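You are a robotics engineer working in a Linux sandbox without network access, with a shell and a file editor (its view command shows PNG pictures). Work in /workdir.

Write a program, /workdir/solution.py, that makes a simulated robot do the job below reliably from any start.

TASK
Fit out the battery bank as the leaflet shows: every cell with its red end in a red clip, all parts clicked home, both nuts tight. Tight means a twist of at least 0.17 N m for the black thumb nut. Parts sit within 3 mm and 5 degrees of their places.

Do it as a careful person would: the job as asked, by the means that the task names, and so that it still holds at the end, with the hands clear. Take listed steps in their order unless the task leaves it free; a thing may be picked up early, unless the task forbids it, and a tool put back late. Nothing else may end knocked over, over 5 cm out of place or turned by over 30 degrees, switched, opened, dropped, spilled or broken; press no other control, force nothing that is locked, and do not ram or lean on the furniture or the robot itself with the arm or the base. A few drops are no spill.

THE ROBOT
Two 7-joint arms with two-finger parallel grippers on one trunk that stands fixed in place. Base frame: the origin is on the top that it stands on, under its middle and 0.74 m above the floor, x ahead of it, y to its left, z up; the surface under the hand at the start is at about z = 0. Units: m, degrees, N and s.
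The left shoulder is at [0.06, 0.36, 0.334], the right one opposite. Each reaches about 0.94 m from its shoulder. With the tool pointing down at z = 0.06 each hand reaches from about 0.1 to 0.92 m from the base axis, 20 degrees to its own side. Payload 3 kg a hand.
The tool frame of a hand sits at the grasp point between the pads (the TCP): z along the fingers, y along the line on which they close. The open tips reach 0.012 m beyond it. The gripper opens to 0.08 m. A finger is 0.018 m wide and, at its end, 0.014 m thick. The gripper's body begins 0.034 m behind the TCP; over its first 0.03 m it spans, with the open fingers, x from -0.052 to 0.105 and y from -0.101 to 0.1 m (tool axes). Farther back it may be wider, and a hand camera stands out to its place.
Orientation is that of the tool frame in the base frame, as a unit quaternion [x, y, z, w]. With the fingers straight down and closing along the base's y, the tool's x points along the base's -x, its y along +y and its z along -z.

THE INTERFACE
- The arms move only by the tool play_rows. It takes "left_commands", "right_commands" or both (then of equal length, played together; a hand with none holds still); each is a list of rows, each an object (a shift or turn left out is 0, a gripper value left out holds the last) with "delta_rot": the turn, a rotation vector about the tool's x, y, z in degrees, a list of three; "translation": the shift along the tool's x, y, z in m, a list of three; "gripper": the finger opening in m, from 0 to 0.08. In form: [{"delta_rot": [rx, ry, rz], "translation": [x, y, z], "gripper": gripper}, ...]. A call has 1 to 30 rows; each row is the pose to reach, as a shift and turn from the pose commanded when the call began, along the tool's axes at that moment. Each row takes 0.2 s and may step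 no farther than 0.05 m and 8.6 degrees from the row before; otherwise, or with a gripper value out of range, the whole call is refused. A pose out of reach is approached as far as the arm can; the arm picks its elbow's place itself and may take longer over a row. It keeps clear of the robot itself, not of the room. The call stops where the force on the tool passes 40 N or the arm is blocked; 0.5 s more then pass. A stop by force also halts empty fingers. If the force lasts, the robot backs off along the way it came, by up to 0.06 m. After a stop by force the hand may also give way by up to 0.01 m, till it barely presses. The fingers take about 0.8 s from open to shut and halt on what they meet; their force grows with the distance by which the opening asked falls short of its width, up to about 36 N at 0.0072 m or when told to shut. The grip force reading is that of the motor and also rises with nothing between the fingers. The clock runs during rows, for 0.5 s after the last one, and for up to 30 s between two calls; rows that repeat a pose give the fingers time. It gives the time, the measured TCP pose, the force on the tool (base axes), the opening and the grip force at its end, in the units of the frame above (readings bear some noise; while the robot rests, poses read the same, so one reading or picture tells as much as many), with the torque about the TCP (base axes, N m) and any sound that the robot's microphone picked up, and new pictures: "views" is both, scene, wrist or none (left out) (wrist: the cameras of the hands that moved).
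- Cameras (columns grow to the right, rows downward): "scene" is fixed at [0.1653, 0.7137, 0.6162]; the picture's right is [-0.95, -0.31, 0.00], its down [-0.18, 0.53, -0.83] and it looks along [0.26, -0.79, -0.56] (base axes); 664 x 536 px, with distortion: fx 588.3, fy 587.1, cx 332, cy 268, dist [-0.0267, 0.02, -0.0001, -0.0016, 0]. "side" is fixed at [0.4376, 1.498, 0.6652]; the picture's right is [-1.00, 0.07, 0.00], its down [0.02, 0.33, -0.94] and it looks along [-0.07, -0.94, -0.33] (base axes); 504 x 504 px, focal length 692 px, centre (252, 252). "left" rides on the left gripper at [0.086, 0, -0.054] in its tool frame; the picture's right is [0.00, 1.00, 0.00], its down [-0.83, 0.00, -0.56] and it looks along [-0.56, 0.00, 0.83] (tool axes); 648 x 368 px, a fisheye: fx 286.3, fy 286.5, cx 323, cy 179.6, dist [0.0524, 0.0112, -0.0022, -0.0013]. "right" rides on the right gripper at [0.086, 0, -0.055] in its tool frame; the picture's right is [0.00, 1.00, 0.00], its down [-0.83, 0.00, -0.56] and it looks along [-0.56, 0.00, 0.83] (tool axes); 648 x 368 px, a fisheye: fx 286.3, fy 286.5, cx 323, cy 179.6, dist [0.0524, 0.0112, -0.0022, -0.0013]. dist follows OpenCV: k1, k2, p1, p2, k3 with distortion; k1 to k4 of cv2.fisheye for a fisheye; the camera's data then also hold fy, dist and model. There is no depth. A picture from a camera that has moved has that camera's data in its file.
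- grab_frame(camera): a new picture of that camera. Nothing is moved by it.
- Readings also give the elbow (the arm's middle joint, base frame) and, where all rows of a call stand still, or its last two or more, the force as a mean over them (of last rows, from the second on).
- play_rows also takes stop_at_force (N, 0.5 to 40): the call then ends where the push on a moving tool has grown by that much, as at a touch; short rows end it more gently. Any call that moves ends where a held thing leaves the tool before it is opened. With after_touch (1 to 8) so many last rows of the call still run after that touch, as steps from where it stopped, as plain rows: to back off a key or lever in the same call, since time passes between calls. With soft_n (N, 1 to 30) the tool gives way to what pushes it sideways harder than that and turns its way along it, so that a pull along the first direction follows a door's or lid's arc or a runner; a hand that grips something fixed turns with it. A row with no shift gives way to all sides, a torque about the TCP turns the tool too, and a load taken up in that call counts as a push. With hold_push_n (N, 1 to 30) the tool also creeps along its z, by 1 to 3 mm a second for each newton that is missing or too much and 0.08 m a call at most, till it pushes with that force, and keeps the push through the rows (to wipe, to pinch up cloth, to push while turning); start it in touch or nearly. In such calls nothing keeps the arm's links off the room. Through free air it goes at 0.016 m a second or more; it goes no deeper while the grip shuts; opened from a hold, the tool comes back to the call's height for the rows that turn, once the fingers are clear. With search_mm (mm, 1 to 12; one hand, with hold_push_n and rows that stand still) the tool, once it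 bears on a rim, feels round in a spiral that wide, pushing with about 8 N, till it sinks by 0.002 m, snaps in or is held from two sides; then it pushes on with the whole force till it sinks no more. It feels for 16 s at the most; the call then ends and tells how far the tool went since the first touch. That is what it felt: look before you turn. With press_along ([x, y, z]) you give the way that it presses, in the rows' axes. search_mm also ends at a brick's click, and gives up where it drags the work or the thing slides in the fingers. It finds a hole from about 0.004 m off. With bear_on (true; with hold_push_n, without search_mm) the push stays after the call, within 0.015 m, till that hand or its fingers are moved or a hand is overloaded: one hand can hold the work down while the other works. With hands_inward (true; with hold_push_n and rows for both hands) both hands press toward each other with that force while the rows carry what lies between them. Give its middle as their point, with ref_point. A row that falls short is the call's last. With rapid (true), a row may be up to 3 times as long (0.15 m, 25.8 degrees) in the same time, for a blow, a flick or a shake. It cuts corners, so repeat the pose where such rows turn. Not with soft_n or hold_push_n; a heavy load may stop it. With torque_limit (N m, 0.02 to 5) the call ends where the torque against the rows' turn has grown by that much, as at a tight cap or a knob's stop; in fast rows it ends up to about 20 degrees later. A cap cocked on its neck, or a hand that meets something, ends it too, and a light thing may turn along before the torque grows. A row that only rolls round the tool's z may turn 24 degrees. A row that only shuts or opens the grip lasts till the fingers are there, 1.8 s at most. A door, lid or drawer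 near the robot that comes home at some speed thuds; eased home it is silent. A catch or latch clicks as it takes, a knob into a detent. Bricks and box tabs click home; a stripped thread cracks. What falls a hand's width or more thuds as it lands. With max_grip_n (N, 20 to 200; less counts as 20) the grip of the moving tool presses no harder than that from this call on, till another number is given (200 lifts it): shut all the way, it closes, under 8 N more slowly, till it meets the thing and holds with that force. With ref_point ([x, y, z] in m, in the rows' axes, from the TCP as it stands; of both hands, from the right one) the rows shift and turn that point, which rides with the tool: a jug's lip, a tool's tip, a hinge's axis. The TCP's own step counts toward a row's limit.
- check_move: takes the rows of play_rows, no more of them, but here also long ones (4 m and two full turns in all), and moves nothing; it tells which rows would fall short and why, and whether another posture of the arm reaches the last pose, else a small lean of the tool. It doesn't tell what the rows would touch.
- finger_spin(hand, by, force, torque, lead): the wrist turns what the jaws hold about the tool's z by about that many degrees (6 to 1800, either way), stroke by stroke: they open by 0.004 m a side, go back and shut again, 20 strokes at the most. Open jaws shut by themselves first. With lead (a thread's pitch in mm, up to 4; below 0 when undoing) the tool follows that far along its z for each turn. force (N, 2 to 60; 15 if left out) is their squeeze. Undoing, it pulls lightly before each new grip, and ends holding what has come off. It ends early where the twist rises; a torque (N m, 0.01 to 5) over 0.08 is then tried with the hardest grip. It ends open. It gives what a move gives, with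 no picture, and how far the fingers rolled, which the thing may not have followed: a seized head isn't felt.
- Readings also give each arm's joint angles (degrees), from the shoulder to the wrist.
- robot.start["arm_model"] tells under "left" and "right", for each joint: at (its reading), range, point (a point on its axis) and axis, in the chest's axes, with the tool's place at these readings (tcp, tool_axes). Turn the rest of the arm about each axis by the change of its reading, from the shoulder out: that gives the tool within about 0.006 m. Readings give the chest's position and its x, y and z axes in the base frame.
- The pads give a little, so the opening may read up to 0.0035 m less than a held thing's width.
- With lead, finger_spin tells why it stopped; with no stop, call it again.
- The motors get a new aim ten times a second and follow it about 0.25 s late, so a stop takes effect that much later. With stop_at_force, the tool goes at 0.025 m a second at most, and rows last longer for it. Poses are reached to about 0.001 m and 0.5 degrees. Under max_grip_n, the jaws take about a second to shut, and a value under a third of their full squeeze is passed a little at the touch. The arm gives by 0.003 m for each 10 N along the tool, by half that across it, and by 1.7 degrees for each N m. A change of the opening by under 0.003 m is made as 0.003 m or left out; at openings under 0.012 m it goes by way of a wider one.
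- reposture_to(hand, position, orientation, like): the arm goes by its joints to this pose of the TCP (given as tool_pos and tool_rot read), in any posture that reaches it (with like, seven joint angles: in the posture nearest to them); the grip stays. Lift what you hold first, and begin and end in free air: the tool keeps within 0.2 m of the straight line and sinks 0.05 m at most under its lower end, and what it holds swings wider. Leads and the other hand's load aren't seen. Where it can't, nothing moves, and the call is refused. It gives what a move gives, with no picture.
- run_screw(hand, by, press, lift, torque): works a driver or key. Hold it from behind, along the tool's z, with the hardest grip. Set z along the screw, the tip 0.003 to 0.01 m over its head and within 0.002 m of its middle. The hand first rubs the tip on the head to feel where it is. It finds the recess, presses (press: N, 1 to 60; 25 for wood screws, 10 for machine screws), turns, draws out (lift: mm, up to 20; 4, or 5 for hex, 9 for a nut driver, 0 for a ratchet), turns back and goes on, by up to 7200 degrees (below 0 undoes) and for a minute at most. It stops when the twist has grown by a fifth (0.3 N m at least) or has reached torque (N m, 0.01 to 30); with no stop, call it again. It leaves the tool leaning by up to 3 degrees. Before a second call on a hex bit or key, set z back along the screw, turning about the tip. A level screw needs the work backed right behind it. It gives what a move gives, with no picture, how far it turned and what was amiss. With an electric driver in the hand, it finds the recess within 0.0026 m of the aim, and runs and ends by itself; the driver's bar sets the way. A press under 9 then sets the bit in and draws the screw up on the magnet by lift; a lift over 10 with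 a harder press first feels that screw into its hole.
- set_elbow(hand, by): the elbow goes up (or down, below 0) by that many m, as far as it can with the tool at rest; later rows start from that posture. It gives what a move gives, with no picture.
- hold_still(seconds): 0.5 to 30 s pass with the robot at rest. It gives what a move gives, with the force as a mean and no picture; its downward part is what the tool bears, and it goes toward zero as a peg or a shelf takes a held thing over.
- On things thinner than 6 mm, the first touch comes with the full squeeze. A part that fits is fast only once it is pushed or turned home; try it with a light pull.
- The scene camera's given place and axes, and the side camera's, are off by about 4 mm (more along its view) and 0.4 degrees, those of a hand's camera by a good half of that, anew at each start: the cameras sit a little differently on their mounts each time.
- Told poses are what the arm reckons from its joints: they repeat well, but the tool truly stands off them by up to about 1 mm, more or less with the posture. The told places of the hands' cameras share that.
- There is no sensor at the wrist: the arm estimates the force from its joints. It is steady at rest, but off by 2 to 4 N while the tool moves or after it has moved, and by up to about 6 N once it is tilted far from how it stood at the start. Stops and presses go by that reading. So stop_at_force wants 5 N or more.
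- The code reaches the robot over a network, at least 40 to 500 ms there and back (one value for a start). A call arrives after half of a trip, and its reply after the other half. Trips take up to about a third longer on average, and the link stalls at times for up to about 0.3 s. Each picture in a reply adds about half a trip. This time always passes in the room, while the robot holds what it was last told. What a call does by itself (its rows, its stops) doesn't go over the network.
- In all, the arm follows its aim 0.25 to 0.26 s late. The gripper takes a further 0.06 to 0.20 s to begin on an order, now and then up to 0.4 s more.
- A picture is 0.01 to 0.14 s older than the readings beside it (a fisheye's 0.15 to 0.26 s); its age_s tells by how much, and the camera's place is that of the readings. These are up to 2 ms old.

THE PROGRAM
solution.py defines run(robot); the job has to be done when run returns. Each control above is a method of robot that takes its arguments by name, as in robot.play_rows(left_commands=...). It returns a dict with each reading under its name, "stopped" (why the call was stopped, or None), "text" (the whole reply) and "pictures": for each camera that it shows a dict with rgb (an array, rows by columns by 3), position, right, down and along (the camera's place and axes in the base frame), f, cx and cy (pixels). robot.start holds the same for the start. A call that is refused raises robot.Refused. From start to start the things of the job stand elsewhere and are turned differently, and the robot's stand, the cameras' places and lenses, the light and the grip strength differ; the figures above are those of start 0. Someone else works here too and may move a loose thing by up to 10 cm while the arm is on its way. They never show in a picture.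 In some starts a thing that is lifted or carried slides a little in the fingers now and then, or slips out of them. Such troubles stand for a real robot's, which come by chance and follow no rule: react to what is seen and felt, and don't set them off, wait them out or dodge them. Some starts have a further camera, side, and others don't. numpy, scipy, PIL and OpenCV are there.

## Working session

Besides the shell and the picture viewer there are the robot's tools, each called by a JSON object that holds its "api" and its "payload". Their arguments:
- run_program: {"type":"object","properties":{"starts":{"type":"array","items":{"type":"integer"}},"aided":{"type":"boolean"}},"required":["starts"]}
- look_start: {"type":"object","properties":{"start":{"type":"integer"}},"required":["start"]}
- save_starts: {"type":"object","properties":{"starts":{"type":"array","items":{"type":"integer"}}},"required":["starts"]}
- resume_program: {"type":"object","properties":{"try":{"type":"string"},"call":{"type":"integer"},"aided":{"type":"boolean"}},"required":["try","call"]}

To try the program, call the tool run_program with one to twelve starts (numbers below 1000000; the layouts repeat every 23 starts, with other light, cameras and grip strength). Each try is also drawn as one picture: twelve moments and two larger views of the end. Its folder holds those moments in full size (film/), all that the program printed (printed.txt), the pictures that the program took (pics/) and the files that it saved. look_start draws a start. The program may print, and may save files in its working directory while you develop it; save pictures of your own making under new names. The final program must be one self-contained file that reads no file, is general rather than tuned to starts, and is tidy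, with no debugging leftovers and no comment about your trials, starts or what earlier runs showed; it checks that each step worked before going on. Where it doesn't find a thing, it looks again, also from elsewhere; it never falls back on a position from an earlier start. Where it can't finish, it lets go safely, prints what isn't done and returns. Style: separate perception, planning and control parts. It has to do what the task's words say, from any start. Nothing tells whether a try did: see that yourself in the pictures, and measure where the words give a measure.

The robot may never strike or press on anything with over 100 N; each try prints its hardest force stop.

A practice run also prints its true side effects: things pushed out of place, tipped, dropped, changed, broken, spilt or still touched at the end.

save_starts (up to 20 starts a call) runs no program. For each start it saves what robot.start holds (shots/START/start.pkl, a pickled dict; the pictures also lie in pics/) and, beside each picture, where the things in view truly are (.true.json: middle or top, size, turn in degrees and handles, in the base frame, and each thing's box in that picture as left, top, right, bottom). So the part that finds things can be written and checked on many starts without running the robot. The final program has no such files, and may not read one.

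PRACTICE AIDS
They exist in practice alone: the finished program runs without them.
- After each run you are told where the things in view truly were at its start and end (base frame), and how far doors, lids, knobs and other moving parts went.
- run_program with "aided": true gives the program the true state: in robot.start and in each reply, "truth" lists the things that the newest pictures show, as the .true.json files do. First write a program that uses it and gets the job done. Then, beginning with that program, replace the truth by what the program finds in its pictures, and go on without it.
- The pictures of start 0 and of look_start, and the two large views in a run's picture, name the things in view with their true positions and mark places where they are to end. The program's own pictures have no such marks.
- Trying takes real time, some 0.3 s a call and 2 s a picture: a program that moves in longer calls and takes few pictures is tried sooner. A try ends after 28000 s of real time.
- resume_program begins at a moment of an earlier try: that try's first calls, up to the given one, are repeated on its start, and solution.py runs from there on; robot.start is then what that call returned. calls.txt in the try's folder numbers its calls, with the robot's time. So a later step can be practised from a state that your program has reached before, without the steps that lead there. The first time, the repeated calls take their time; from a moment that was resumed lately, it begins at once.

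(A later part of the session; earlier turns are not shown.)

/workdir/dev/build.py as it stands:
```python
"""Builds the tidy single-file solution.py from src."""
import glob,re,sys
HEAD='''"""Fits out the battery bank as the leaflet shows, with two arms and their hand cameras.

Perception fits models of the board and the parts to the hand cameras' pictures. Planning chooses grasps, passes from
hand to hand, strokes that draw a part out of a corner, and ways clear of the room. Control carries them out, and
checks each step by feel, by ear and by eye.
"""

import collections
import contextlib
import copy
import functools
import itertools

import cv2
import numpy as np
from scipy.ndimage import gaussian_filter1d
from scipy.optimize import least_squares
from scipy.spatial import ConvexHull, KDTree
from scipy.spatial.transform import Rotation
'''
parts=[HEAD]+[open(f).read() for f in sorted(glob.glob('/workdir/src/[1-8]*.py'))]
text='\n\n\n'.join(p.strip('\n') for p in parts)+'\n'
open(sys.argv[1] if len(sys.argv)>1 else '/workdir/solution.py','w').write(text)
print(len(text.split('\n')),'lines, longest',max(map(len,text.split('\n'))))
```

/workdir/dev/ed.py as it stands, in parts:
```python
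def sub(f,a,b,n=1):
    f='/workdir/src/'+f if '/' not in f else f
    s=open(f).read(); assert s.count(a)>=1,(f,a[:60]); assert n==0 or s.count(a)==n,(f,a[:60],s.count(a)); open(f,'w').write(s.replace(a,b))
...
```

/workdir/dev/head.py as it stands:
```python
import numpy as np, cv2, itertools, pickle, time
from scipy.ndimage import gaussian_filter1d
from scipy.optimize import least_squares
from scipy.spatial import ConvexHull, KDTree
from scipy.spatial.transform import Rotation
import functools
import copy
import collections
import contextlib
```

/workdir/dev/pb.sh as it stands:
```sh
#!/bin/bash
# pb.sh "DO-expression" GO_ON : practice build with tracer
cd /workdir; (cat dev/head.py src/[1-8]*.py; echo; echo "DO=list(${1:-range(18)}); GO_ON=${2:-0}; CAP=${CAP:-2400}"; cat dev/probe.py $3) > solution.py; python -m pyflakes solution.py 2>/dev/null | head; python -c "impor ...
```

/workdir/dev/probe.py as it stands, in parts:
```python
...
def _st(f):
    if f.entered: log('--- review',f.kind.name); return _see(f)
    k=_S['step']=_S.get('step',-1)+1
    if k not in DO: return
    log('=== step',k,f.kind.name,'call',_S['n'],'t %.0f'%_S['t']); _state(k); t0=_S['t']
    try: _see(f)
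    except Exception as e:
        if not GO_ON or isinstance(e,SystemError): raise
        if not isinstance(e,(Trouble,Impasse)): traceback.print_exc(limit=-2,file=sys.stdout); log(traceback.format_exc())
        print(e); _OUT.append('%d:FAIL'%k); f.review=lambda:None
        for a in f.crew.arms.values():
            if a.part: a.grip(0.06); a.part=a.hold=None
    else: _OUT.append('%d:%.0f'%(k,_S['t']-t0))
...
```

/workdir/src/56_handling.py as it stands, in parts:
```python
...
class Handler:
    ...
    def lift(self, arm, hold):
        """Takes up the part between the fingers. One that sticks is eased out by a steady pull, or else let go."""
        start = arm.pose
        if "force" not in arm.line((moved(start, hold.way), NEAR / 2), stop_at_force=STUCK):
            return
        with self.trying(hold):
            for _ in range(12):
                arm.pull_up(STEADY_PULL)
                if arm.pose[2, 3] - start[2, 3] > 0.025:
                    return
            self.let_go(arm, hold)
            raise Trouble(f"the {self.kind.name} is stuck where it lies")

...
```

{"api": "run_program", "payload": {"starts": [29,6,121,144]}}

```text
start 29: the program ran to its end; ended at 84 s after 40 calls; force stops 0; side effects: none; picture: runs/033_start29/film.png
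truly, at the start (base frame, m): cell cover middle [0.493, 0.03, 0.011], turned -90.0 degrees; yellow fuse middle [0.484, -0.297, 0.023], turned 90.0 degrees; green fuse middle [0.459, -0.393, 0.005], turned 84.0 degrees; orange fuse middle [0.105, -0.135, 0.005], turned 153.0 degrees; blue fuse middle [0.287, -0.354, 0.005], turned 70.0 degrees; black relay middle [0.2, 0.084, 0.014], turned -87.0 degrees; purple relay middle [0.501, -0.192, 0.014], turned 48.0 degrees; volt meter middle [0.105, -0.034, 0.014], turned -80.0 degrees; charging module middle [0.387, -0.383, 0.015], turned -24.0 degrees; isolator link middle [0.232, -0.185, 0.016], turned -133.0 degrees; battery cell middle [0.119, 0.153, 0.011], turned -109.0 degrees; battery cell middle [0.3, 0.245, 0.018], turned 90.0 degrees; battery cell middle [0.34, 0.245, 0.018], turned -90.0 degrees; battery cell middle [0.378, 0.245, 0.018], turned -90.0 degrees; battery cell middle [0.416, 0.245, 0.018], turned 90.0 degrees; battery cell middle [0.537, 0.216, 0.011], turned 96.0 degrees
truly, at the end (base frame, m): cell cover middle [0.493, 0.03, 0.011], turned -90.0 degrees; yellow fuse middle [0.484, -0.297, 0.023], turned 90.0 degrees; green fuse middle [0.459, -0.393, 0.005], turned 84.0 degrees; orange fuse middle [0.105, -0.135, 0.005], turned 153.0 degrees; blue fuse middle [0.287, -0.354, 0.005], turned 70.0 degrees; black relay middle [0.2, 0.084, 0.014], turned -87.0 degrees; purple relay middle [0.501, -0.192, 0.014], turned 48.0 degrees; volt meter middle [0.105, -0.034, 0.014], turned -80.0 degrees; charging module middle [0.387, -0.383, 0.015], turned -24.0 degrees; isolator link middle [0.232, -0.185, 0.016], turned -133.0 degrees; battery cell middle [0.119, 0.153, 0.011], turned -109.0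 degrees; battery cell middle [0.3, 0.245, 0.018], turned 90.0 degrees; battery cell middle [0.34, 0.245, 0.018], turned -90.0 degrees; battery cell middle [0.378, 0.245, 0.018], turned -90.0 degrees; battery cell middle [0.416, 0.245, 0.018], turned 90.0 degrees; battery cell middle [0.537, 0.216, 0.011], turned 96.0 degrees
Stopped: list.remove(x): x not in list. Not done: cover, nut, nut, black relay, purple relay, volt meter, charging module, yellow fuse, green fuse, orange fuse, blue fuse, isolator link.
 | t 84 pics 16 cpu 24

start 6: the program ran to its end; ended at 128 s after 70 calls; force stops 0; side effects: none; picture: runs/033_start6/film.png
truly, at the start (base frame, m): cell cover middle [0.493, 0.03, 0.011], turned -90.0 degrees; yellow fuse middle [0.484, -0.297, 0.023], turned 90.0 degrees; green fuse middle [0.459, -0.393, 0.005], turned 84.0 degrees; orange fuse middle [0.105, -0.135, 0.005], turned 153.0 degrees; blue fuse middle [0.287, -0.354, 0.005], turned 71.0 degrees; black relay middle [0.2, 0.085, 0.014], turned -87.0 degrees; purple relay middle [0.501, -0.192, 0.014], turned 48.0 degrees; volt meter middle [0.105, -0.034, 0.014], turned -80.0 degrees; charging module middle [0.387, -0.383, 0.015], turned -24.0 degrees; isolator link middle [0.232, -0.185, 0.016], turned -133.0 degrees; battery cell middle [0.119, 0.153, 0.011], turned -109.0 degrees; battery cell middle [0.3, 0.245, 0.018], turned 90.0 degrees; battery cell middle [0.34, 0.245, 0.018], turned -90.0 degrees; battery cell middle [0.378, 0.245, 0.018], turned -90.0 degrees; battery cell middle [0.416, 0.245, 0.018], turned 90.0 degrees; battery cell middle [0.537, 0.216, 0.011], turned 96.0 degrees
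truly, at the end (base frame, m): cell cover middle [0.493, 0.03, 0.011], turned -90.0 degrees; yellow fuse middle [0.484, -0.297, 0.023], turned 90.0 degrees; green fuse middle [0.459, -0.393, 0.005], turned 84.0 degrees; orange fuse middle [0.105, -0.135, 0.005], turned 153.0 degrees; blue fuse middle [0.287, -0.354, 0.005], turned 71.0 degrees; black relay middle [0.2, 0.085, 0.014], turned -87.0 degrees; purple relay middle [0.501, -0.192, 0.014], turned 48.0 degrees; volt meter middle [0.105, -0.034, 0.014], turned -80.0 degrees; charging module middle [0.387, -0.383, 0.015], turned -24.0 degrees; isolator link middle [0.232, -0.185, 0.016], turned -133.0 degrees; battery cell middle [0.119, 0.153, 0.011], turned -109.0 degrees; battery cell middle [0.3, 0.245, 0.018], turned 90.0 degrees; battery cell middle [0.34, 0.245, 0.018], turned -90.0 degrees; battery cell middle [0.378, 0.245, 0.018], turned -90.0 degrees; battery cell middle [0.416, 0.245, 0.018], turned 90.0 degrees; battery cell middle [0.537, 0.216, 0.011], turned 96.0 degrees
Stopped: list.remove(x): x not in list. Not done: cover, nut, nut, black relay, purple relay, volt meter, charging module, yellow fuse, green fuse, orange fuse, blue fuse, isolator link.
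 | t 128 pics 26 cpu 32

start 121: the program ran to its end; ended at 72 s after 42 calls; force stops 0; side effects: none; picture: runs/033_start121/film.png
truly, at the start (base frame, m): cell cover middle [0.493, 0.03, 0.011], turned -90.0 degrees; yellow fuse middle [0.484, -0.297, 0.023], turned 90.0 degrees; green fuse middle [0.459, -0.393, 0.005], turned 84.0 degrees; orange fuse middle [0.105, -0.135, 0.005], turned 153.0 degrees; blue fuse middle [0.287, -0.354, 0.005], turned 71.0 degrees; black relay middle [0.2, 0.085, 0.014], turned -87.0 degrees; purple relay middle [0.501, -0.192, 0.014], turned 48.0 degrees; volt meter middle [0.105, -0.034, 0.014], turned -80.0 degrees; charging module middle [0.387, -0.383, 0.015], turned -24.0 degrees; isolator link middle [0.232, -0.185, 0.016], turned -133.0 degrees; battery cell middle [0.119, 0.153, 0.011], turned -109.0 degrees; battery cell middle [0.3, 0.245, 0.018], turned 90.0 degrees; battery cell middle [0.34, 0.245, 0.018], turned -90.0 degrees; battery cell middle [0.378, 0.245, 0.018], turned -90.0 degrees; battery cell middle [0.416, 0.245, 0.018], turned 90.0 degrees; battery cell middle [0.537, 0.216, 0.011], turned 96.0 degrees
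truly, at the end (base frame, m): cell cover middle [0.493, 0.03, 0.011], turned -90.0 degrees; yellow fuse middle [0.484, -0.297, 0.023], turned 90.0 degrees; green fuse middle [0.459, -0.393, 0.005], turned 84.0 degrees; orange fuse middle [0.105, -0.135, 0.005], turned 153.0 degrees; blue fuse middle [0.287, -0.354, 0.005], turned 71.0 degrees; black relay middle [0.2, 0.085, 0.014], turned -87.0 degrees; purple relay middle [0.501, -0.192, 0.014], turned 48.0 degrees; volt meter middle [0.105, -0.034, 0.014], turned -80.0 degrees; charging module middle [0.387, -0.383, 0.015], turned -24.0 degrees; isolator link middle [0.232, -0.185, 0.016], turned -133.0 degrees; battery cell middle [0.119, 0.153, 0.011], turned -109.0 degrees; battery cell middle [0.3, 0.245, 0.018], turned 90.0 degrees; battery cell middle [0.34, 0.245, 0.018], turned -90.0 degrees; battery cell middle [0.378, 0.245, 0.018], turned -90.0 degrees; battery cell middle [0.416, 0.245, 0.018], turned 90.0 degrees; battery cell middle [0.537, 0.216, 0.011], turned 96.0 degrees
Stopped: list.remove(x): x not in list. Not done: cover, nut, nut, black relay, purple relay, volt meter, charging module, yellow fuse, green fuse, orange fuse, blue fuse, isolator link.
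 | t 72 pics 16 cpu 20

start 144: the program ran to its end; ended at 91 s after 43 calls; force stops 0; side effects: none; picture: runs/033_start144/film.png
truly, at the start (base frame, m): cell cover middle [0.493, 0.03, 0.011], turned -90.0 degrees; yellow fuse middle [0.484, -0.297, 0.023], turned 90.0 degrees; green fuse middle [0.459, -0.393, 0.005], turned 84.0 degrees; orange fuse middle [0.105, -0.135, 0.005], turned 153.0 degrees; blue fuse middle [0.287, -0.354, 0.005], turned 71.0 degrees; black relay middle [0.2, 0.085, 0.014], turned -87.0 degrees; purple relay middle [0.501, -0.192, 0.014], turned 48.0 degrees; volt meter middle [0.105, -0.034, 0.014], turned -80.0 degrees; charging module middle [0.387, -0.383, 0.015], turned -24.0 degrees; isolator link middle [0.232, -0.185, 0.016], turned -133.0 degrees; battery cell middle [0.119, 0.153, 0.011], turned -109.0 degrees; battery cell middle [0.3, 0.245, 0.018], turned 90.0 degrees; battery cell middle [0.34, 0.245, 0.018], turned -90.0 degrees; battery cell middle [0.378, 0.245, 0.018], turned -90.0 degrees; battery cell middle [0.416, 0.245, 0.018], turned 90.0 degrees; battery cell middle [0.537, 0.216, 0.011], turned 96.0 degrees
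truly, at the end (base frame, m): cell cover middle [0.493, 0.03, 0.011], turned -90.0 degrees; yellow fuse middle [0.484, -0.297, 0.023], turned 90.0 degrees; green fuse middle [0.459, -0.393, 0.005], turned 84.0 degrees; orange fuse middle [0.105, -0.135, 0.005], turned 153.0 degrees; blue fuse middle [0.287, -0.354, 0.005], turned 71.0 degrees; black relay middle [0.2, 0.085, 0.014], turned -87.0 degrees; purple relay middle [0.501, -0.192, 0.014], turned 48.0 degrees; volt meter middle [0.105, -0.034, 0.014], turned -80.0 degrees; charging module middle [0.387, -0.383, 0.015], turned -24.0 degrees; isolator link middle [0.232, -0.185, 0.016], turned -133.0 degrees; battery cell middle [0.119, 0.153, 0.011], turned -109.0 degrees; battery cell middle [0.3, 0.245, 0.018], turned 90.0 degrees; battery cell middle [0.34, 0.245, 0.018], turned -90.0 degrees; battery cell middle [0.378, 0.245, 0.018], turned -90.0 degrees; battery cell middle [0.416, 0.245, 0.018], turned 90.0 degrees; battery cell middle [0.537, 0.216, 0.011], turned 96.0 degrees
Stopped: list.remove(x): x not in list. Not done: cover, nut, nut, black relay, purple relay, volt meter, charging module, yellow fuse, green fuse, orange fuse, blue fuse, isolator link.
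 | t 91 pics 16 cpu 23
```

```bash
cd /workdir; sed -i 's/    if k not in DO: return$/    if k not in DO: f.review=lambda:None; return/' dev/probe.py; grep -n "not in DO" dev/probe.py; CAP=900 dev/pb.sh "[13]" 1
```

```text
100:    if k not in DO: f.review=lambda:None; return
```

{"api": "run_program", "payload": {"starts": [29,6,121,144]}}

```text
start 29: the program ran to its end; ended at 164 s after 71 calls; force stops 0; side effects: none; picture: runs/034_start29/film.png
truly, at the start (base frame, m): cell cover middle [0.493, 0.03, 0.011], turned -90.0 degrees; yellow fuse middle [0.484, -0.297, 0.023], turned 90.0 degrees; green fuse middle [0.459, -0.393, 0.005], turned 84.0 degrees; orange fuse middle [0.105, -0.135, 0.005], turned 153.0 degrees; blue fuse middle [0.287, -0.354, 0.005], turned 70.0 degrees; black relay middle [0.2, 0.084, 0.014], turned -87.0 degrees; purple relay middle [0.501, -0.192, 0.014], turned 48.0 degrees; volt meter middle [0.105, -0.034, 0.014], turned -80.0 degrees; charging module middle [0.387, -0.383, 0.015], turned -24.0 degrees; isolator link middle [0.232, -0.185, 0.016], turned -133.0 degrees; battery cell middle [0.119, 0.153, 0.011], turned -109.0 degrees; battery cell middle [0.3, 0.245, 0.018], turned 90.0 degrees; battery cell middle [0.34, 0.245, 0.018], turned -90.0 degrees; battery cell middle [0.378, 0.245, 0.018], turned -90.0 degrees; battery cell middle [0.416, 0.245, 0.018], turned 90.0 degrees; battery cell middle [0.537, 0.216, 0.011], turned 96.0 degrees
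truly, at the end (base frame, m): cell cover middle [0.493, 0.03, 0.011], turned -90.0 degrees; yellow fuse middle [0.257, 0.132, 0.032], turned 90.0 degrees; green fuse middle [0.459, -0.393, 0.005], turned 84.0 degrees; orange fuse middle [0.105, -0.135, 0.005], turned 153.0 degrees; blue fuse middle [0.287, -0.354, 0.005], turned 70.0 degrees; black relay middle [0.2, 0.084, 0.014], turned -87.0 degrees; purple relay middle [0.501, -0.192, 0.014], turned 48.0 degrees; volt meter middle [0.105, -0.034, 0.014], turned -80.0 degrees; charging module middle [0.387, -0.383, 0.015], turned -24.0 degrees; isolator link middle [0.232, -0.185, 0.016], turned -133.0 degrees; battery cell middle [0.119, 0.153, 0.011], turned -109.0 degrees; battery cell middle [0.3, 0.245, 0.018], turned 90.0 degrees; battery cell middle [0.34, 0.245, 0.018], turned -90.0 degrees; battery cell middle [0.378, 0.245, 0.018], turned -90.0 degrees; battery cell middle [0.416, 0.245, 0.018], turned 90.0 degrees; battery cell middle [0.537, 0.216, 0.011], turned 96.0 degrees
All parts are in their places and both nuts are tight.
13:92 | t 164 pics 23 cpu 35

start 6: the program ran to its end; ended at 169 s after 80 calls; force stops 0; side effects: none; picture: runs/034_start6/film.png
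truly, at the start (base frame, m): cell cover middle [0.493, 0.03, 0.011], turned -90.0 degrees; yellow fuse middle [0.484, -0.297, 0.023], turned 90.0 degrees; green fuse middle [0.459, -0.393, 0.005], turned 84.0 degrees; orange fuse middle [0.105, -0.135, 0.005], turned 153.0 degrees; blue fuse middle [0.287, -0.354, 0.005], turned 71.0 degrees; black relay middle [0.2, 0.085, 0.014], turned -87.0 degrees; purple relay middle [0.501, -0.192, 0.014], turned 48.0 degrees; volt meter middle [0.105, -0.034, 0.014], turned -80.0 degrees; charging module middle [0.387, -0.383, 0.015], turned -24.0 degrees; isolator link middle [0.232, -0.185, 0.016], turned -133.0 degrees; battery cell middle [0.119, 0.153, 0.011], turned -109.0 degrees; battery cell middle [0.3, 0.245, 0.018], turned 90.0 degrees; battery cell middle [0.34, 0.245, 0.018], turned -90.0 degrees; battery cell middle [0.378, 0.245, 0.018], turned -90.0 degrees; battery cell middle [0.416, 0.245, 0.018], turned 90.0 degrees; battery cell middle [0.537, 0.216, 0.011], turned 96.0 degrees
truly, at the end (base frame, m): cell cover middle [0.493, 0.03, 0.011], turned -90.0 degrees; yellow fuse middle [0.257, 0.132, 0.032], turned 90.0 degrees; green fuse middle [0.459, -0.393, 0.005], turned 84.0 degrees; orange fuse middle [0.105, -0.135, 0.005], turned 153.0 degrees; blue fuse middle [0.287, -0.354, 0.005], turned 71.0 degrees; black relay middle [0.2, 0.085, 0.014], turned -87.0 degrees; purple relay middle [0.501, -0.192, 0.014], turned 48.0 degrees; volt meter middle [0.105, -0.034, 0.014], turned -80.0 degrees; charging module middle [0.387, -0.383, 0.015], turned -24.0 degrees; isolator link middle [0.232, -0.185, 0.016], turned -133.0 degrees; battery cell middle [0.119, 0.153, 0.011], turned -109.0 degrees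; battery cell middle [0.3, 0.245, 0.018], turned 90.0 degrees; battery cell middle [0.34, 0.245, 0.018], turned -90.0 degrees; battery cell middle [0.378, 0.245, 0.018], turned -90.0 degrees; battery cell middle [0.416, 0.245, 0.018], turned 90.0 degrees; battery cell middle [0.537, 0.216, 0.011], turned 96.0 degrees
All parts are in their places and both nuts are tight.
13:104 | t 169 pics 26 cpu 40

start 121: the program ran to its end; ended at 144 s after 71 calls; force stops 0; side effects: none; picture: runs/034_start121/film.png
truly, at the start (base frame, m): cell cover middle [0.493, 0.03, 0.011], turned -90.0 degrees; yellow fuse middle [0.484, -0.297, 0.023], turned 90.0 degrees; green fuse middle [0.459, -0.393, 0.005], turned 84.0 degrees; orange fuse middle [0.105, -0.135, 0.005], turned 153.0 degrees; blue fuse middle [0.287, -0.354, 0.005], turned 71.0 degrees; black relay middle [0.2, 0.085, 0.014], turned -87.0 degrees; purple relay middle [0.501, -0.192, 0.014], turned 48.0 degrees; volt meter middle [0.105, -0.034, 0.014], turned -80.0 degrees; charging module middle [0.387, -0.383, 0.015], turned -24.0 degrees; isolator link middle [0.232, -0.185, 0.016], turned -133.0 degrees; battery cell middle [0.119, 0.153, 0.011], turned -109.0 degrees; battery cell middle [0.3, 0.245, 0.018], turned 90.0 degrees; battery cell middle [0.34, 0.245, 0.018], turned -90.0 degrees; battery cell middle [0.378, 0.245, 0.018], turned -90.0 degrees; battery cell middle [0.416, 0.245, 0.018], turned 90.0 degrees; battery cell middle [0.537, 0.216, 0.011], turned 96.0 degrees
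truly, at the end (base frame, m): cell cover middle [0.493, 0.03, 0.011], turned -90.0 degrees; yellow fuse middle [0.257, 0.132, 0.032], turned 90.0 degrees; green fuse middle [0.459, -0.393, 0.005], turned 84.0 degrees; orange fuse middle [0.105, -0.135, 0.005], turned 153.0 degrees; blue fuse middle [0.287, -0.354, 0.005], turned 71.0 degrees; black relay middle [0.2, 0.085, 0.014], turned -87.0 degrees; purple relay middle [0.501, -0.192, 0.014], turned 48.0 degrees; volt meter middle [0.105, -0.034, 0.014], turned -80.0 degrees; charging module middle [0.387, -0.383, 0.015], turned -24.0 degrees; isolator link middle [0.232, -0.185, 0.016], turned -133.0 degrees; battery cell middle [0.119, 0.153, 0.011], turned -109.0 degrees; battery cell middle [0.3, 0.245, 0.018], turned 90.0 degrees; battery cell middle [0.34, 0.245, 0.018], turned -90.0 degrees; battery cell middle [0.378, 0.245, 0.018], turned -90.0 degrees; battery cell middle [0.416, 0.245, 0.018], turned 90.0 degrees; battery cell middle [0.537, 0.216, 0.011], turned 96.0 degrees
All parts are in their places and both nuts are tight.
13:86 | t 144 pics 24 cpu 38

start 144: the program ran to its end; ended at 164 s after 71 calls; force stops 0; side effects: none; picture: runs/034_start144/film.png
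truly, at the start (base frame, m): cell cover middle [0.493, 0.03, 0.011], turned -90.0 degrees; yellow fuse middle [0.484, -0.297, 0.023], turned 90.0 degrees; green fuse middle [0.459, -0.393, 0.005], turned 84.0 degrees; orange fuse middle [0.105, -0.135, 0.005], turned 153.0 degrees; blue fuse middle [0.287, -0.354, 0.005], turned 71.0 degrees; black relay middle [0.2, 0.085, 0.014], turned -87.0 degrees; purple relay middle [0.501, -0.192, 0.014], turned 48.0 degrees; volt meter middle [0.105, -0.034, 0.014], turned -80.0 degrees; charging module middle [0.387, -0.383, 0.015], turned -24.0 degrees; isolator link middle [0.232, -0.185, 0.016], turned -133.0 degrees; battery cell middle [0.119, 0.153, 0.011], turned -109.0 degrees; battery cell middle [0.3, 0.245, 0.018], turned 90.0 degrees; battery cell middle [0.34, 0.245, 0.018], turned -90.0 degrees; battery cell middle [0.378, 0.245, 0.018], turned -90.0 degrees; battery cell middle [0.416, 0.245, 0.018], turned 90.0 degrees; battery cell middle [0.537, 0.216, 0.011], turned 96.0 degrees
truly, at the end (base frame, m): cell cover middle [0.493, 0.03, 0.011], turned -90.0 degrees; yellow fuse middle [0.257, 0.132, 0.032], turned 90.0 degrees; green fuse middle [0.459, -0.393, 0.005], turned 84.0 degrees; orange fuse middle [0.105, -0.135, 0.005], turned 153.0 degrees; blue fuse middle [0.287, -0.354, 0.005], turned 71.0 degrees; black relay middle [0.2, 0.085, 0.014], turned -87.0 degrees; purple relay middle [0.501, -0.192, 0.014], turned 48.0 degrees; volt meter middle [0.105, -0.034, 0.014], turned -80.0 degrees; charging module middle [0.387, -0.383, 0.015], turned -24.0 degrees; isolator link middle [0.232, -0.185, 0.016], turned -133.0 degrees; battery cell middle [0.119, 0.153, 0.011], turned -109.0 degrees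; battery cell middle [0.3, 0.245, 0.018], turned 90.0 degrees; battery cell middle [0.34, 0.245, 0.018], turned -90.0 degrees; battery cell middle [0.378, 0.245, 0.018], turned -90.0 degrees; battery cell middle [0.416, 0.245, 0.018], turned 90.0 degrees; battery cell middle [0.537, 0.216, 0.011], turned 96.0 degrees
All parts are in their places and both nuts are tight.
13:86 | t 164 pics 23 cpu 33
```

```bash
cd /workdir; for s in 29 6 121 144; do echo "=== $s"; sed -n '/=== step 13/,$p' runs/034_start$s/log.txt | grep -v "repo " | cut -c1-200 | head -48; done
```

```text
=== 29
=== step 13 yellow fuse call 39 t 63
inspect yellow fuse [ 141.5 -349.2   28.9] -> yellow fuse [ 142.6 -349.4   27.9] cr 1.38 lead 273 flat 0  2.8s view 45
plan yellow fuse 822 [('r', 9, 25, 1), ('r', 9, 19, 0)] 0.3s
  #46 102 play r {'grip': 25.0} p [ 132.7 -352.6  118.8] f [ 1.1  0.3 -1.1] w 25.2  
last look yellow fuse view 48 [0.3 0.1 0.1] q 0.85 
  #49 109 play r {'stop_at_force': 8, 'n': 6, 'd': array([ 0.6, -0.3, 50.3])} p [ 142.4 -349.6   37.6] f [-1.1  0.9  1.5] w 25.2  
  #50 110 play r {'grip': 0.0} p [ 142.4 -349.7   37.6] f [-1.1  0.7  1.5] w 8.3  
  #51 112 play r {'stop_at_force': 14, 'n': 9, 'd': array([ -0.7,   0.1, -50. ])} p [ 142.4 -349.7   37.7] f [-1.   0.9  1.2] w 8.3  {'stopped': 'the force on the tool changed by as much as was asked;
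  #52 115 play r {'hold_push_n': 25, 'n': 15, 'd': array([0., 0., 0.])} p [ 141.1 -349.7   39.3] f [  4.6   3.1 -24.4] w 8.3  
  #53 119 play r {'hold_push_n': 25, 'n': 15, 'd': array([0., 0., 0.])} p [ 140.7 -349.9   40.7] f [  4.4   3.2 -24.7] w 8.3  
  #54 123 play r {'hold_push_n': 25, 'n': 15, 'd': array([0., 0., 0.])} p [ 140.4 -349.7   42. ] f [  2.4   3.8 -24.1] w 8.3  
  #55 126 play r {'hold_push_n': 25, 'n': 15, 'd': array([0., 0., 0.])} p [ 140.2 -349.7   43.5] f [  2.2   1.2 -24.3] w 8.3  
  #56 130 play r {'hold_push_n': 25, 'n': 15, 'd': array([0., 0., 0.])} p [ 139.8 -349.8   44.9] f [  1.9   1.9 -22.8] w 8.3  
  #57 134 play r {'hold_push_n': 25, 'n': 15, 'd': array([0., 0., 0.])} p [ 143.3 -349.    56.9] f [ 0.2  1.5 -0.7] w 8.3  
  #58 138 play r {'hold_push_n': 25, 'n': 15, 'd': array([0., 0., 0.])} p [ 143.3 -349.6  129.4] f [-0.6  1.9 -2.3] w 8.3  
plan yellow fuse 1 [('r', 9, None, False), ('r', 9, 19, 0)] 0.0s
held yellow fuse view 62 [-0.6  0.  -0.6 -0.1 -0.2 -0. ] q 0.54  0.9s
socket [ 0.7 -0.2  0. ]
  #63 149 play r {'stop_at_force': 8, 'n': 3, 'd': array([ 0.2,  0.2, 27.3])} p [-86.1  80.1  60.2] f [-0.4  0.5  0.2] w 8.3  
  #64 153 play r {'stop_at_force': 24, 'n': 15, 'd': array([-0.2, -0.1, 26.2])} p [-86.1  79.7  47.4] f [-1.   0.2  1.3] w 8.3  {'stopped': 'the force on the tool changed by as much as was asked; the 
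  #65 154 play r {'grip': 19.0} p [-86.2  79.7  47.3] f [-1.5  0.4  0.3] w 19.2  
  #66 156 play r {'n': 6, 'd': array([  0.3,  -0.2, -40. ])} p [-87.3  80.1  86.7] f [-0.6  0.8 -0.9] w 19.2  
confirm yellow fuse view 67 True [ 0.1 -0.3  0.5 -0.4 -1.4 -0.2] q 0.89 
--- review yellow fuse
confirm yellow fuse view 68 True [ 0.  -0.1  0.4 -0.1 -2.   0.2] q 0.89 
=== 6
=== step 13 yellow fuse call 40 t 59
inspect yellow fuse [ 141.1 -349.6   29.3] -> yellow fuse [ 140.7 -350.1   28.1] cr 1.14 lead 267 flat 0  4.0s view 48
plan yellow fuse 842 [('r', 9, 25, 0), ('r', 9, 19, 0)] 0.2s
  #49 100 play r {'grip': 25.0} p [ 134.2 -334.2  132.5] f [ 1.7 -0.5  0.9] w 25.2  
last look yellow fuse view 51 [-0.1 -0.2 -0.1] q 0.77 
  #52 105 play r {'stop_at_force': 8, 'n': 6, 'd': array([-0.3,  0.7, 49.7])} p [ 140.9 -350.7   38.3] f [1.4 0.3 0.5] w 25.2  
  #53 106 play r {'grip': 0.0} p [ 140.9 -350.5   38.4] f [1.3 1.  0.8] w 8.4  
  #54 107 play r {'stop_at_force': 14, 'n': 9, 'd': array([ -0.2,  -0.1, -50. ])} p [ 140.9 -350.5   38.5] f [ 1.5  0.9 -0.1] w 8.4  {'stopped': 'the force on the tool changed by as much as was asked;
  #55 110 play r {'hold_push_n': 25, 'n': 15, 'd': array([0., 0., 0.])} p [ 138.8 -350.5   40.9] f [  4.3   1.6 -23.5] w 8.1  
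  #56 114 play r {'hold_push_n': 25, 'n': 15, 'd': array([0., 0., 0.])} p [ 137.9 -350.6   42.7] f [ -2.1   1.1 -24.4] w 8.1  
  #57 118 play r {'hold_push_n': 25, 'n': 15, 'd': array([0., 0., 0.])} p [ 138.1 -350.5   43.9] f [ -2.3   0.7 -24. ] w 8.1  
  #58 121 play r {'hold_push_n': 25, 'n': 15, 'd': array([0., 0., 0.])} p [ 138.1 -350.5   44.9] f [ -1.4   1.6 -26.7] w 8.1  
  #59 125 play r {'hold_push_n': 25, 'n': 15, 'd': array([0., 0., 0.])} p [ 138.4 -350.5   46.4] f [ -1.6   2.1 -26.8] w 8.1  
  #60 128 play r {'hold_push_n': 25, 'n': 15, 'd': array([0., 0., 0.])} p [ 138.6 -350.4   47.4] f [ -2.5   1.7 -24.2] w 8.1  
  #61 132 play r {'hold_push_n': 25, 'n': 15, 'd': array([0., 0., 0.])} p [ 139.7 -350.7   90.2] f [ 1.1  0.3 -0.5] w 8.1  
plan yellow fuse 1 [('r', 9, None, False), ('r', 9, 19, 0)] 0.0s
held yellow fuse view 64 [-1.1  0.1  0.4  0.1  5.9 -0.4] q 0.54  1.0s
plan yellow fuse 1 [('r', 9, None, False), ('r', 9, 19, 6)] 0.0s
held yellow fuse view 66 [-0.4 -0.   0.8 -0.1 -1.4  0.1] q 0.85  0.4s
socket [ 0.9 -0.5 -0. ]
  #67 140 play r {'stop_at_force': 8, 'n': 3, 'd': array([ 4. ,  0.7, 25.4])} p [-83.   79.6  62. ] f [-0.3 -1.6 -0.3] w 8.1  
  #68 142 play r {'stop_at_force': 24, 'n': 15, 'd': array([ 2.1, -0.1, 25.6])} p [-83.6  80.1  57.1] f [ 0.5 -1.9  1.4] w 8.1  {'stopped': 'the force on the tool changed by as much as was asked; the 
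  #69 144 play r {'n': 4, 'd': array([ -2.5,   0.7, -31.7])} p [-83.6  78.7  88.2] f [ 0.  -0.8 -0.2] w 8.1  
held yellow fuse view 70 [-0.3 -0.1  0.2 -0.6 -1.1  0.2] q 0.81  0.4s
socket [ 0.9 -0.3 -0. ]
  #71 146 play r {'stop_at_force': 8, 'n': 3, 'd': array([ 2.3, -0.9, 26.1])} p [-83.   79.6  62.4] f [ 0.  -0.7  0.4] w 8.1  
  #72 148 play r {'stop_at_force': 6, 'n': 11, 'd': array([ 1.2,  0.1, 19.5])} p [-83.4  79.9  57.6] f [ 0.8 -1.3  0.5] w 8.1  {'stopped': 'the force on the tool changed by as much as was asked; the c
  #73 158 play r {'hold_push_n': 12, 'search_mm': 3.0, 'n': 3, 'd': array([0., 0., 0.])} p [-85.2  78.2  48.6] f [2.3 0.4 0. ] w 8.1  {'stopped': 'it sank and bears again, or is held from two sides; t
  #74 160 play r {'stop_at_force': 24, 'n': 7, 'd': array([ 0.8,  0.5, 12.1])} p [-85.   78.6  48.7] f [ 1.9 -0.6  1.5] w 8.1  {'stopped': 'the force on the tool changed by as much as was asked; the c
  #75 162 play r {'grip': 19.0} p [-85.1  78.6  48.6] f [ 1.6  0.4 -0.3] w 19.0  
  #76 163 play r {'n': 6, 'd': array([ -2.7,  -1.7, -39.9])} p [-85.1  78.5  87.8] f [ 1.8  1.5 -0.5] w 19.0  
confirm yellow fuse view 77 True [ 0.3 -0.5 -0.7  0.3 -1.3 -0.3] q 0.89 
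--- review yellow fuse
confirm yellow fuse view 78 True [ 0.1 -0.3 -0.4  0.3 -1.7 -0.2] q 0.89 
=== 121
=== step 13 yellow fuse call 38 t 52
inspect yellow fuse [ 141.7 -349.8   24.8] -> yellow fuse [ 140.5 -350.7   29.6] cr 1.13 lead 244 flat 0  4.1s view 47
plan yellow fuse 886 [('r', 9, 25, 0), ('r', 9, 19, 0)] 0.3s
  #48 91 play r {'grip': 25.0} p [ 175.2 -351.9  105.8] f [-0.4 -0.8  1.9] w 25.4  
last look yellow fuse view 50 [-0.3  0.5 -0.2] q 0.87 
  #51 96 play r {'stop_at_force': 8, 'n': 6, 'd': array([ 0.7,  0.4, 50.3])} p [ 140.4 -350.    39.3] f [-0.9 -1.7  0.2] w 25.4  
  #52 98 play r {'grip': 0.0} p [ 140.5 -350.2   39.3] f [-0.6 -2.3  0.3] w 8.1  
  #53 99 play r {'stop_at_force': 14, 'n': 9, 'd': array([ -0.4,  -0.3, -50. ])} p [ 140.4 -350.2   39.4] f [-0.3 -0.9  1. ] w 8.1  {'stopped': 'the force on the tool changed by as much as was asked; 
  #54 102 play r {'hold_push_n': 25, 'n': 15, 'd': array([0., 0., 0.])} p [ 138.4 -350.3   41.6] f [  4.5   0.1 -23.5] w 8.1  
  #55 106 play r {'hold_push_n': 25, 'n': 15, 'd': array([0., 0., 0.])} p [ 137.5 -350.3   43.5] f [  3.6   0.2 -25.7] w 8.1  
  #56 109 play r {'hold_push_n': 25, 'n': 15, 'd': array([0., 0., 0.])} p [ 137.5 -350.4   44.7] f [ -5.7  -0.8 -23.9] w 8.1  
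  #57 113 play r {'hold_push_n': 25, 'n': 15, 'd': array([0., 0., 0.])} p [ 137.7 -350.2   45.7] f [ -3.7  -0.7 -24.4] w 8.1  
  #58 116 play r {'hold_push_n': 25, 'n': 15, 'd': array([0., 0., 0.])} p [ 137.9 -350.2   47.1] f [ -3.5  -0.7 -24.9] w 8.1  
  #59 120 play r {'hold_push_n': 25, 'n': 15, 'd': array([0., 0., 0.])} p [ 138.1 -350.1   48.5] f [ -3.8  -0.8 -24.7] w 8.1  
  #60 124 play r {'hold_push_n': 25, 'n': 15, 'd': array([0., 0., 0.])} p [ 140.  -350.3  111. ] f [-1.9 -1.5 -2.4] w 8.1  
plan yellow fuse 1 [('r', 9, None, False), ('r', 9, 19, 0)] 0.0s
held yellow fuse view 63 [ 0.2 -0.1  1.5 -0.2 -3.6  0.1] q 0.73  0.5s
socket [0.6 0.2 0. ]
  #64 131 play r {'stop_at_force': 8, 'n': 3, 'd': array([-0.6,  0.7, 25.4])} p [-85.1  80.8  61.7] f [-1.3 -2.3  1.2] w 8.1  
  #65 134 play r {'stop_at_force': 24, 'n': 15, 'd': array([-1.5, -0. , 25.3])} p [-85.2  80.2  49.3] f [ 0.1 -2.9  3.6] w 8.1  {'stopped': 'the force on the tool changed by as much as was asked; the 
  #66 135 play r {'grip': 19.0} p [-85.4  80.2  49.2] f [-0.5 -1.6  3.3] w 18.9  
  #67 137 play r {'n': 6, 'd': array([  2.6,  -0.1, -39.9])} p [-85.3  80.5  88.7] f [-1.2 -2.  -0.4] w 18.9  
confirm yellow fuse view 68 True [ 1.1  0.1 -0.1  0.  -2.5  0.1] q 0.88 
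--- review yellow fuse
confirm yellow fuse view 69 True [ 1.1  0.1 -0.2  0.2 -2.5  0.1] q 0.88 
=== 144
=== step 13 yellow fuse call 41 t 70
inspect yellow fuse [ 141.1 -348.9   30.3] -> yellow fuse [ 141.5 -349.5   28.9] cr 1.10 lead 248 flat 0  2.7s view 47
plan yellow fuse 874 [('r', 9, 25, 1), ('r', 9, 19, 0)] 0.3s
  #48 107 play r {'grip': 25.0} p [ 132.6 -299.5   98.6] f [0.9 1.8 1.3] w 24.7  
last look yellow fuse view 50 [-0.5  0.2 -0. ] q 0.67 
  #51 113 play r {'stop_at_force': 8, 'n': 6, 'd': array([-0.4,  0.3, 49.9])} p [ 141.2 -349.5   39.3] f [ 0.5 -0.4 -0.9] w 24.7  
  #52 114 play r {'grip': 0.0} p [ 141.  -349.3   39.2] f [ 0.5  0.7 -0.8] w 8.3  
  #53 116 play r {'stop_at_force': 14, 'n': 9, 'd': array([ -0.6,   0.3, -50. ])} p [ 140.9 -349.3   39.3] f [ 0.5  0.7 -0.5] w 8.3  {'stopped': 'the force on the tool changed by as much as was asked;
  #54 119 play r {'hold_push_n': 25, 'n': 15, 'd': array([0., 0., 0.])} p [ 138.3 -349.4   41.9] f [ -1.7   1.4 -24.4] w 8.3  
  #55 123 play r {'hold_push_n': 25, 'n': 15, 'd': array([0., 0., 0.])} p [ 138.5 -349.6   43.1] f [ -3.    1.3 -24.1] w 8.3  
  #56 127 play r {'hold_push_n': 25, 'n': 15, 'd': array([0., 0., 0.])} p [ 138.8 -349.5   44.1] f [ -3.2   1.7 -24.8] w 8.3  
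  #57 131 play r {'hold_push_n': 25, 'n': 15, 'd': array([0., 0., 0.])} p [ 138.8 -349.4   45.5] f [ -3.5   2.2 -23.9] w 8.3  
  #58 135 play r {'hold_push_n': 25, 'n': 15, 'd': array([0., 0., 0.])} p [ 139.2 -349.4   46.8] f [ -3.4   0.4 -23.4] w 8.3  
  #59 139 play r {'hold_push_n': 25, 'n': 15, 'd': array([0., 0., 0.])} p [ 139.4 -349.4   48. ] f [ -3.4   0.6 -23.4] w 8.3  
  #60 142 play r {'hold_push_n': 25, 'n': 15, 'd': array([0., 0., 0.])} p [ 140.2 -349.9   92.7] f [-0.2  0.4 -1.9] w 8.3  
plan yellow fuse 1 [('r', 9, None, False), ('r', 9, 19, 0)] 0.0s
held yellow fuse view 63 [ 0.9 -0.2 -0.4  0.2  2.9  0. ] q 0.55  0.4s
socket [-0.6  0.4  0. ]
  #64 150 play r {'stop_at_force': 8, 'n': 3, 'd': array([-0.6, -0.1, 27.2])} p [-86.9  80.1  60.2] f [-0.1 -0.2 -0.8] w 8.3  
  #65 153 play r {'stop_at_force': 24, 'n': 14, 'd': array([ 1.2,  0. , 25.1])} p [-86.1  80.6  49.3] f [-0.1  0.4 -0.1] w 8.3  {'stopped': 'the force on the tool changed by as much as was asked; the 
  #66 154 play r {'grip': 19.0} p [-86.8  79.8  49.4] f [ 0.5  0.7 -1.4] w 19.2  
  #67 156 play r {'n': 6, 'd': array([ -1.8,   0.2, -40. ])} p [-86.4  80.   88.4] f [ 0.7 -0.5 -1.2] w 19.2  
confirm yellow fuse view 68 True [-0.7  0.6 -0.2 -0.2  1.1  0.3] q 0.89 
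--- review yellow fuse
confirm yellow fuse view 69 True [-0.4  0.6 -0.2 -0.1  1.   0.2] q 0.87 
```

```bash
cd /workdir/dev; python - <<'EOF'
from ed import *
sub('56_handling.py','''            for _ in range(12):
                arm.pull_up''','''            for _ in range(20):
                arm.pull_up''')
EOF
cd ..; python dev/build.py; cp solution.py dev/final_035.py; rm -rf dev/src_035; cp -r src dev/src_035; diff dev/final_031.py solution.py; wc solution.py; grep -n "open(\|pickle\|truth" solution.py | head
```

```text
3181 lines, longest 132
2449a2450,2453
>     def pull_up(self, pull):
>         """Pulls straight up for a few seconds, and follows as far as what the hand holds gives way."""
>         self.play([np.zeros(6)] * 15, hold_push_n=pull, press_along=as_list(self.pose[2, :3]))
> 
2691a2696,2697
> # The pull (N) that tells of a part that sticks, and the one that eases it out.
> STUCK, STEADY_PULL = 14, 25
2767a2774,2786
>     def lift(self, arm, hold):
>         """Takes up the part between the fingers. One that sticks is eased out by a steady pull, or else let go."""
>         start = arm.pose
>         if "force" not in arm.line((moved(start, hold.way), NEAR / 2), stop_at_force=STUCK):
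>             return
>         with self.trying(hold):
>             for _ in range(20):
>                 arm.pull_up(STEADY_PULL)
>                 if arm.pose[2, 3] - start[2, 3] > 0.025:
>                     return
>             self.let_go(arm, hold)
>             raise Trouble(f"the {self.kind.name} is stuck where it lies")
> 
2772a2792
>         self.lift(arm, hold)
2774d2793
<         arm.line((moved(arm.pose, hold.way * 0.25), NEAR / 2), (moved(arm.pose, hold.way), NEAR))
  3180  20481 167292 solution.py
```

```bash
cd /workdir; cmp solution.py dev/final_035.py && echo same
```

```text
same
```

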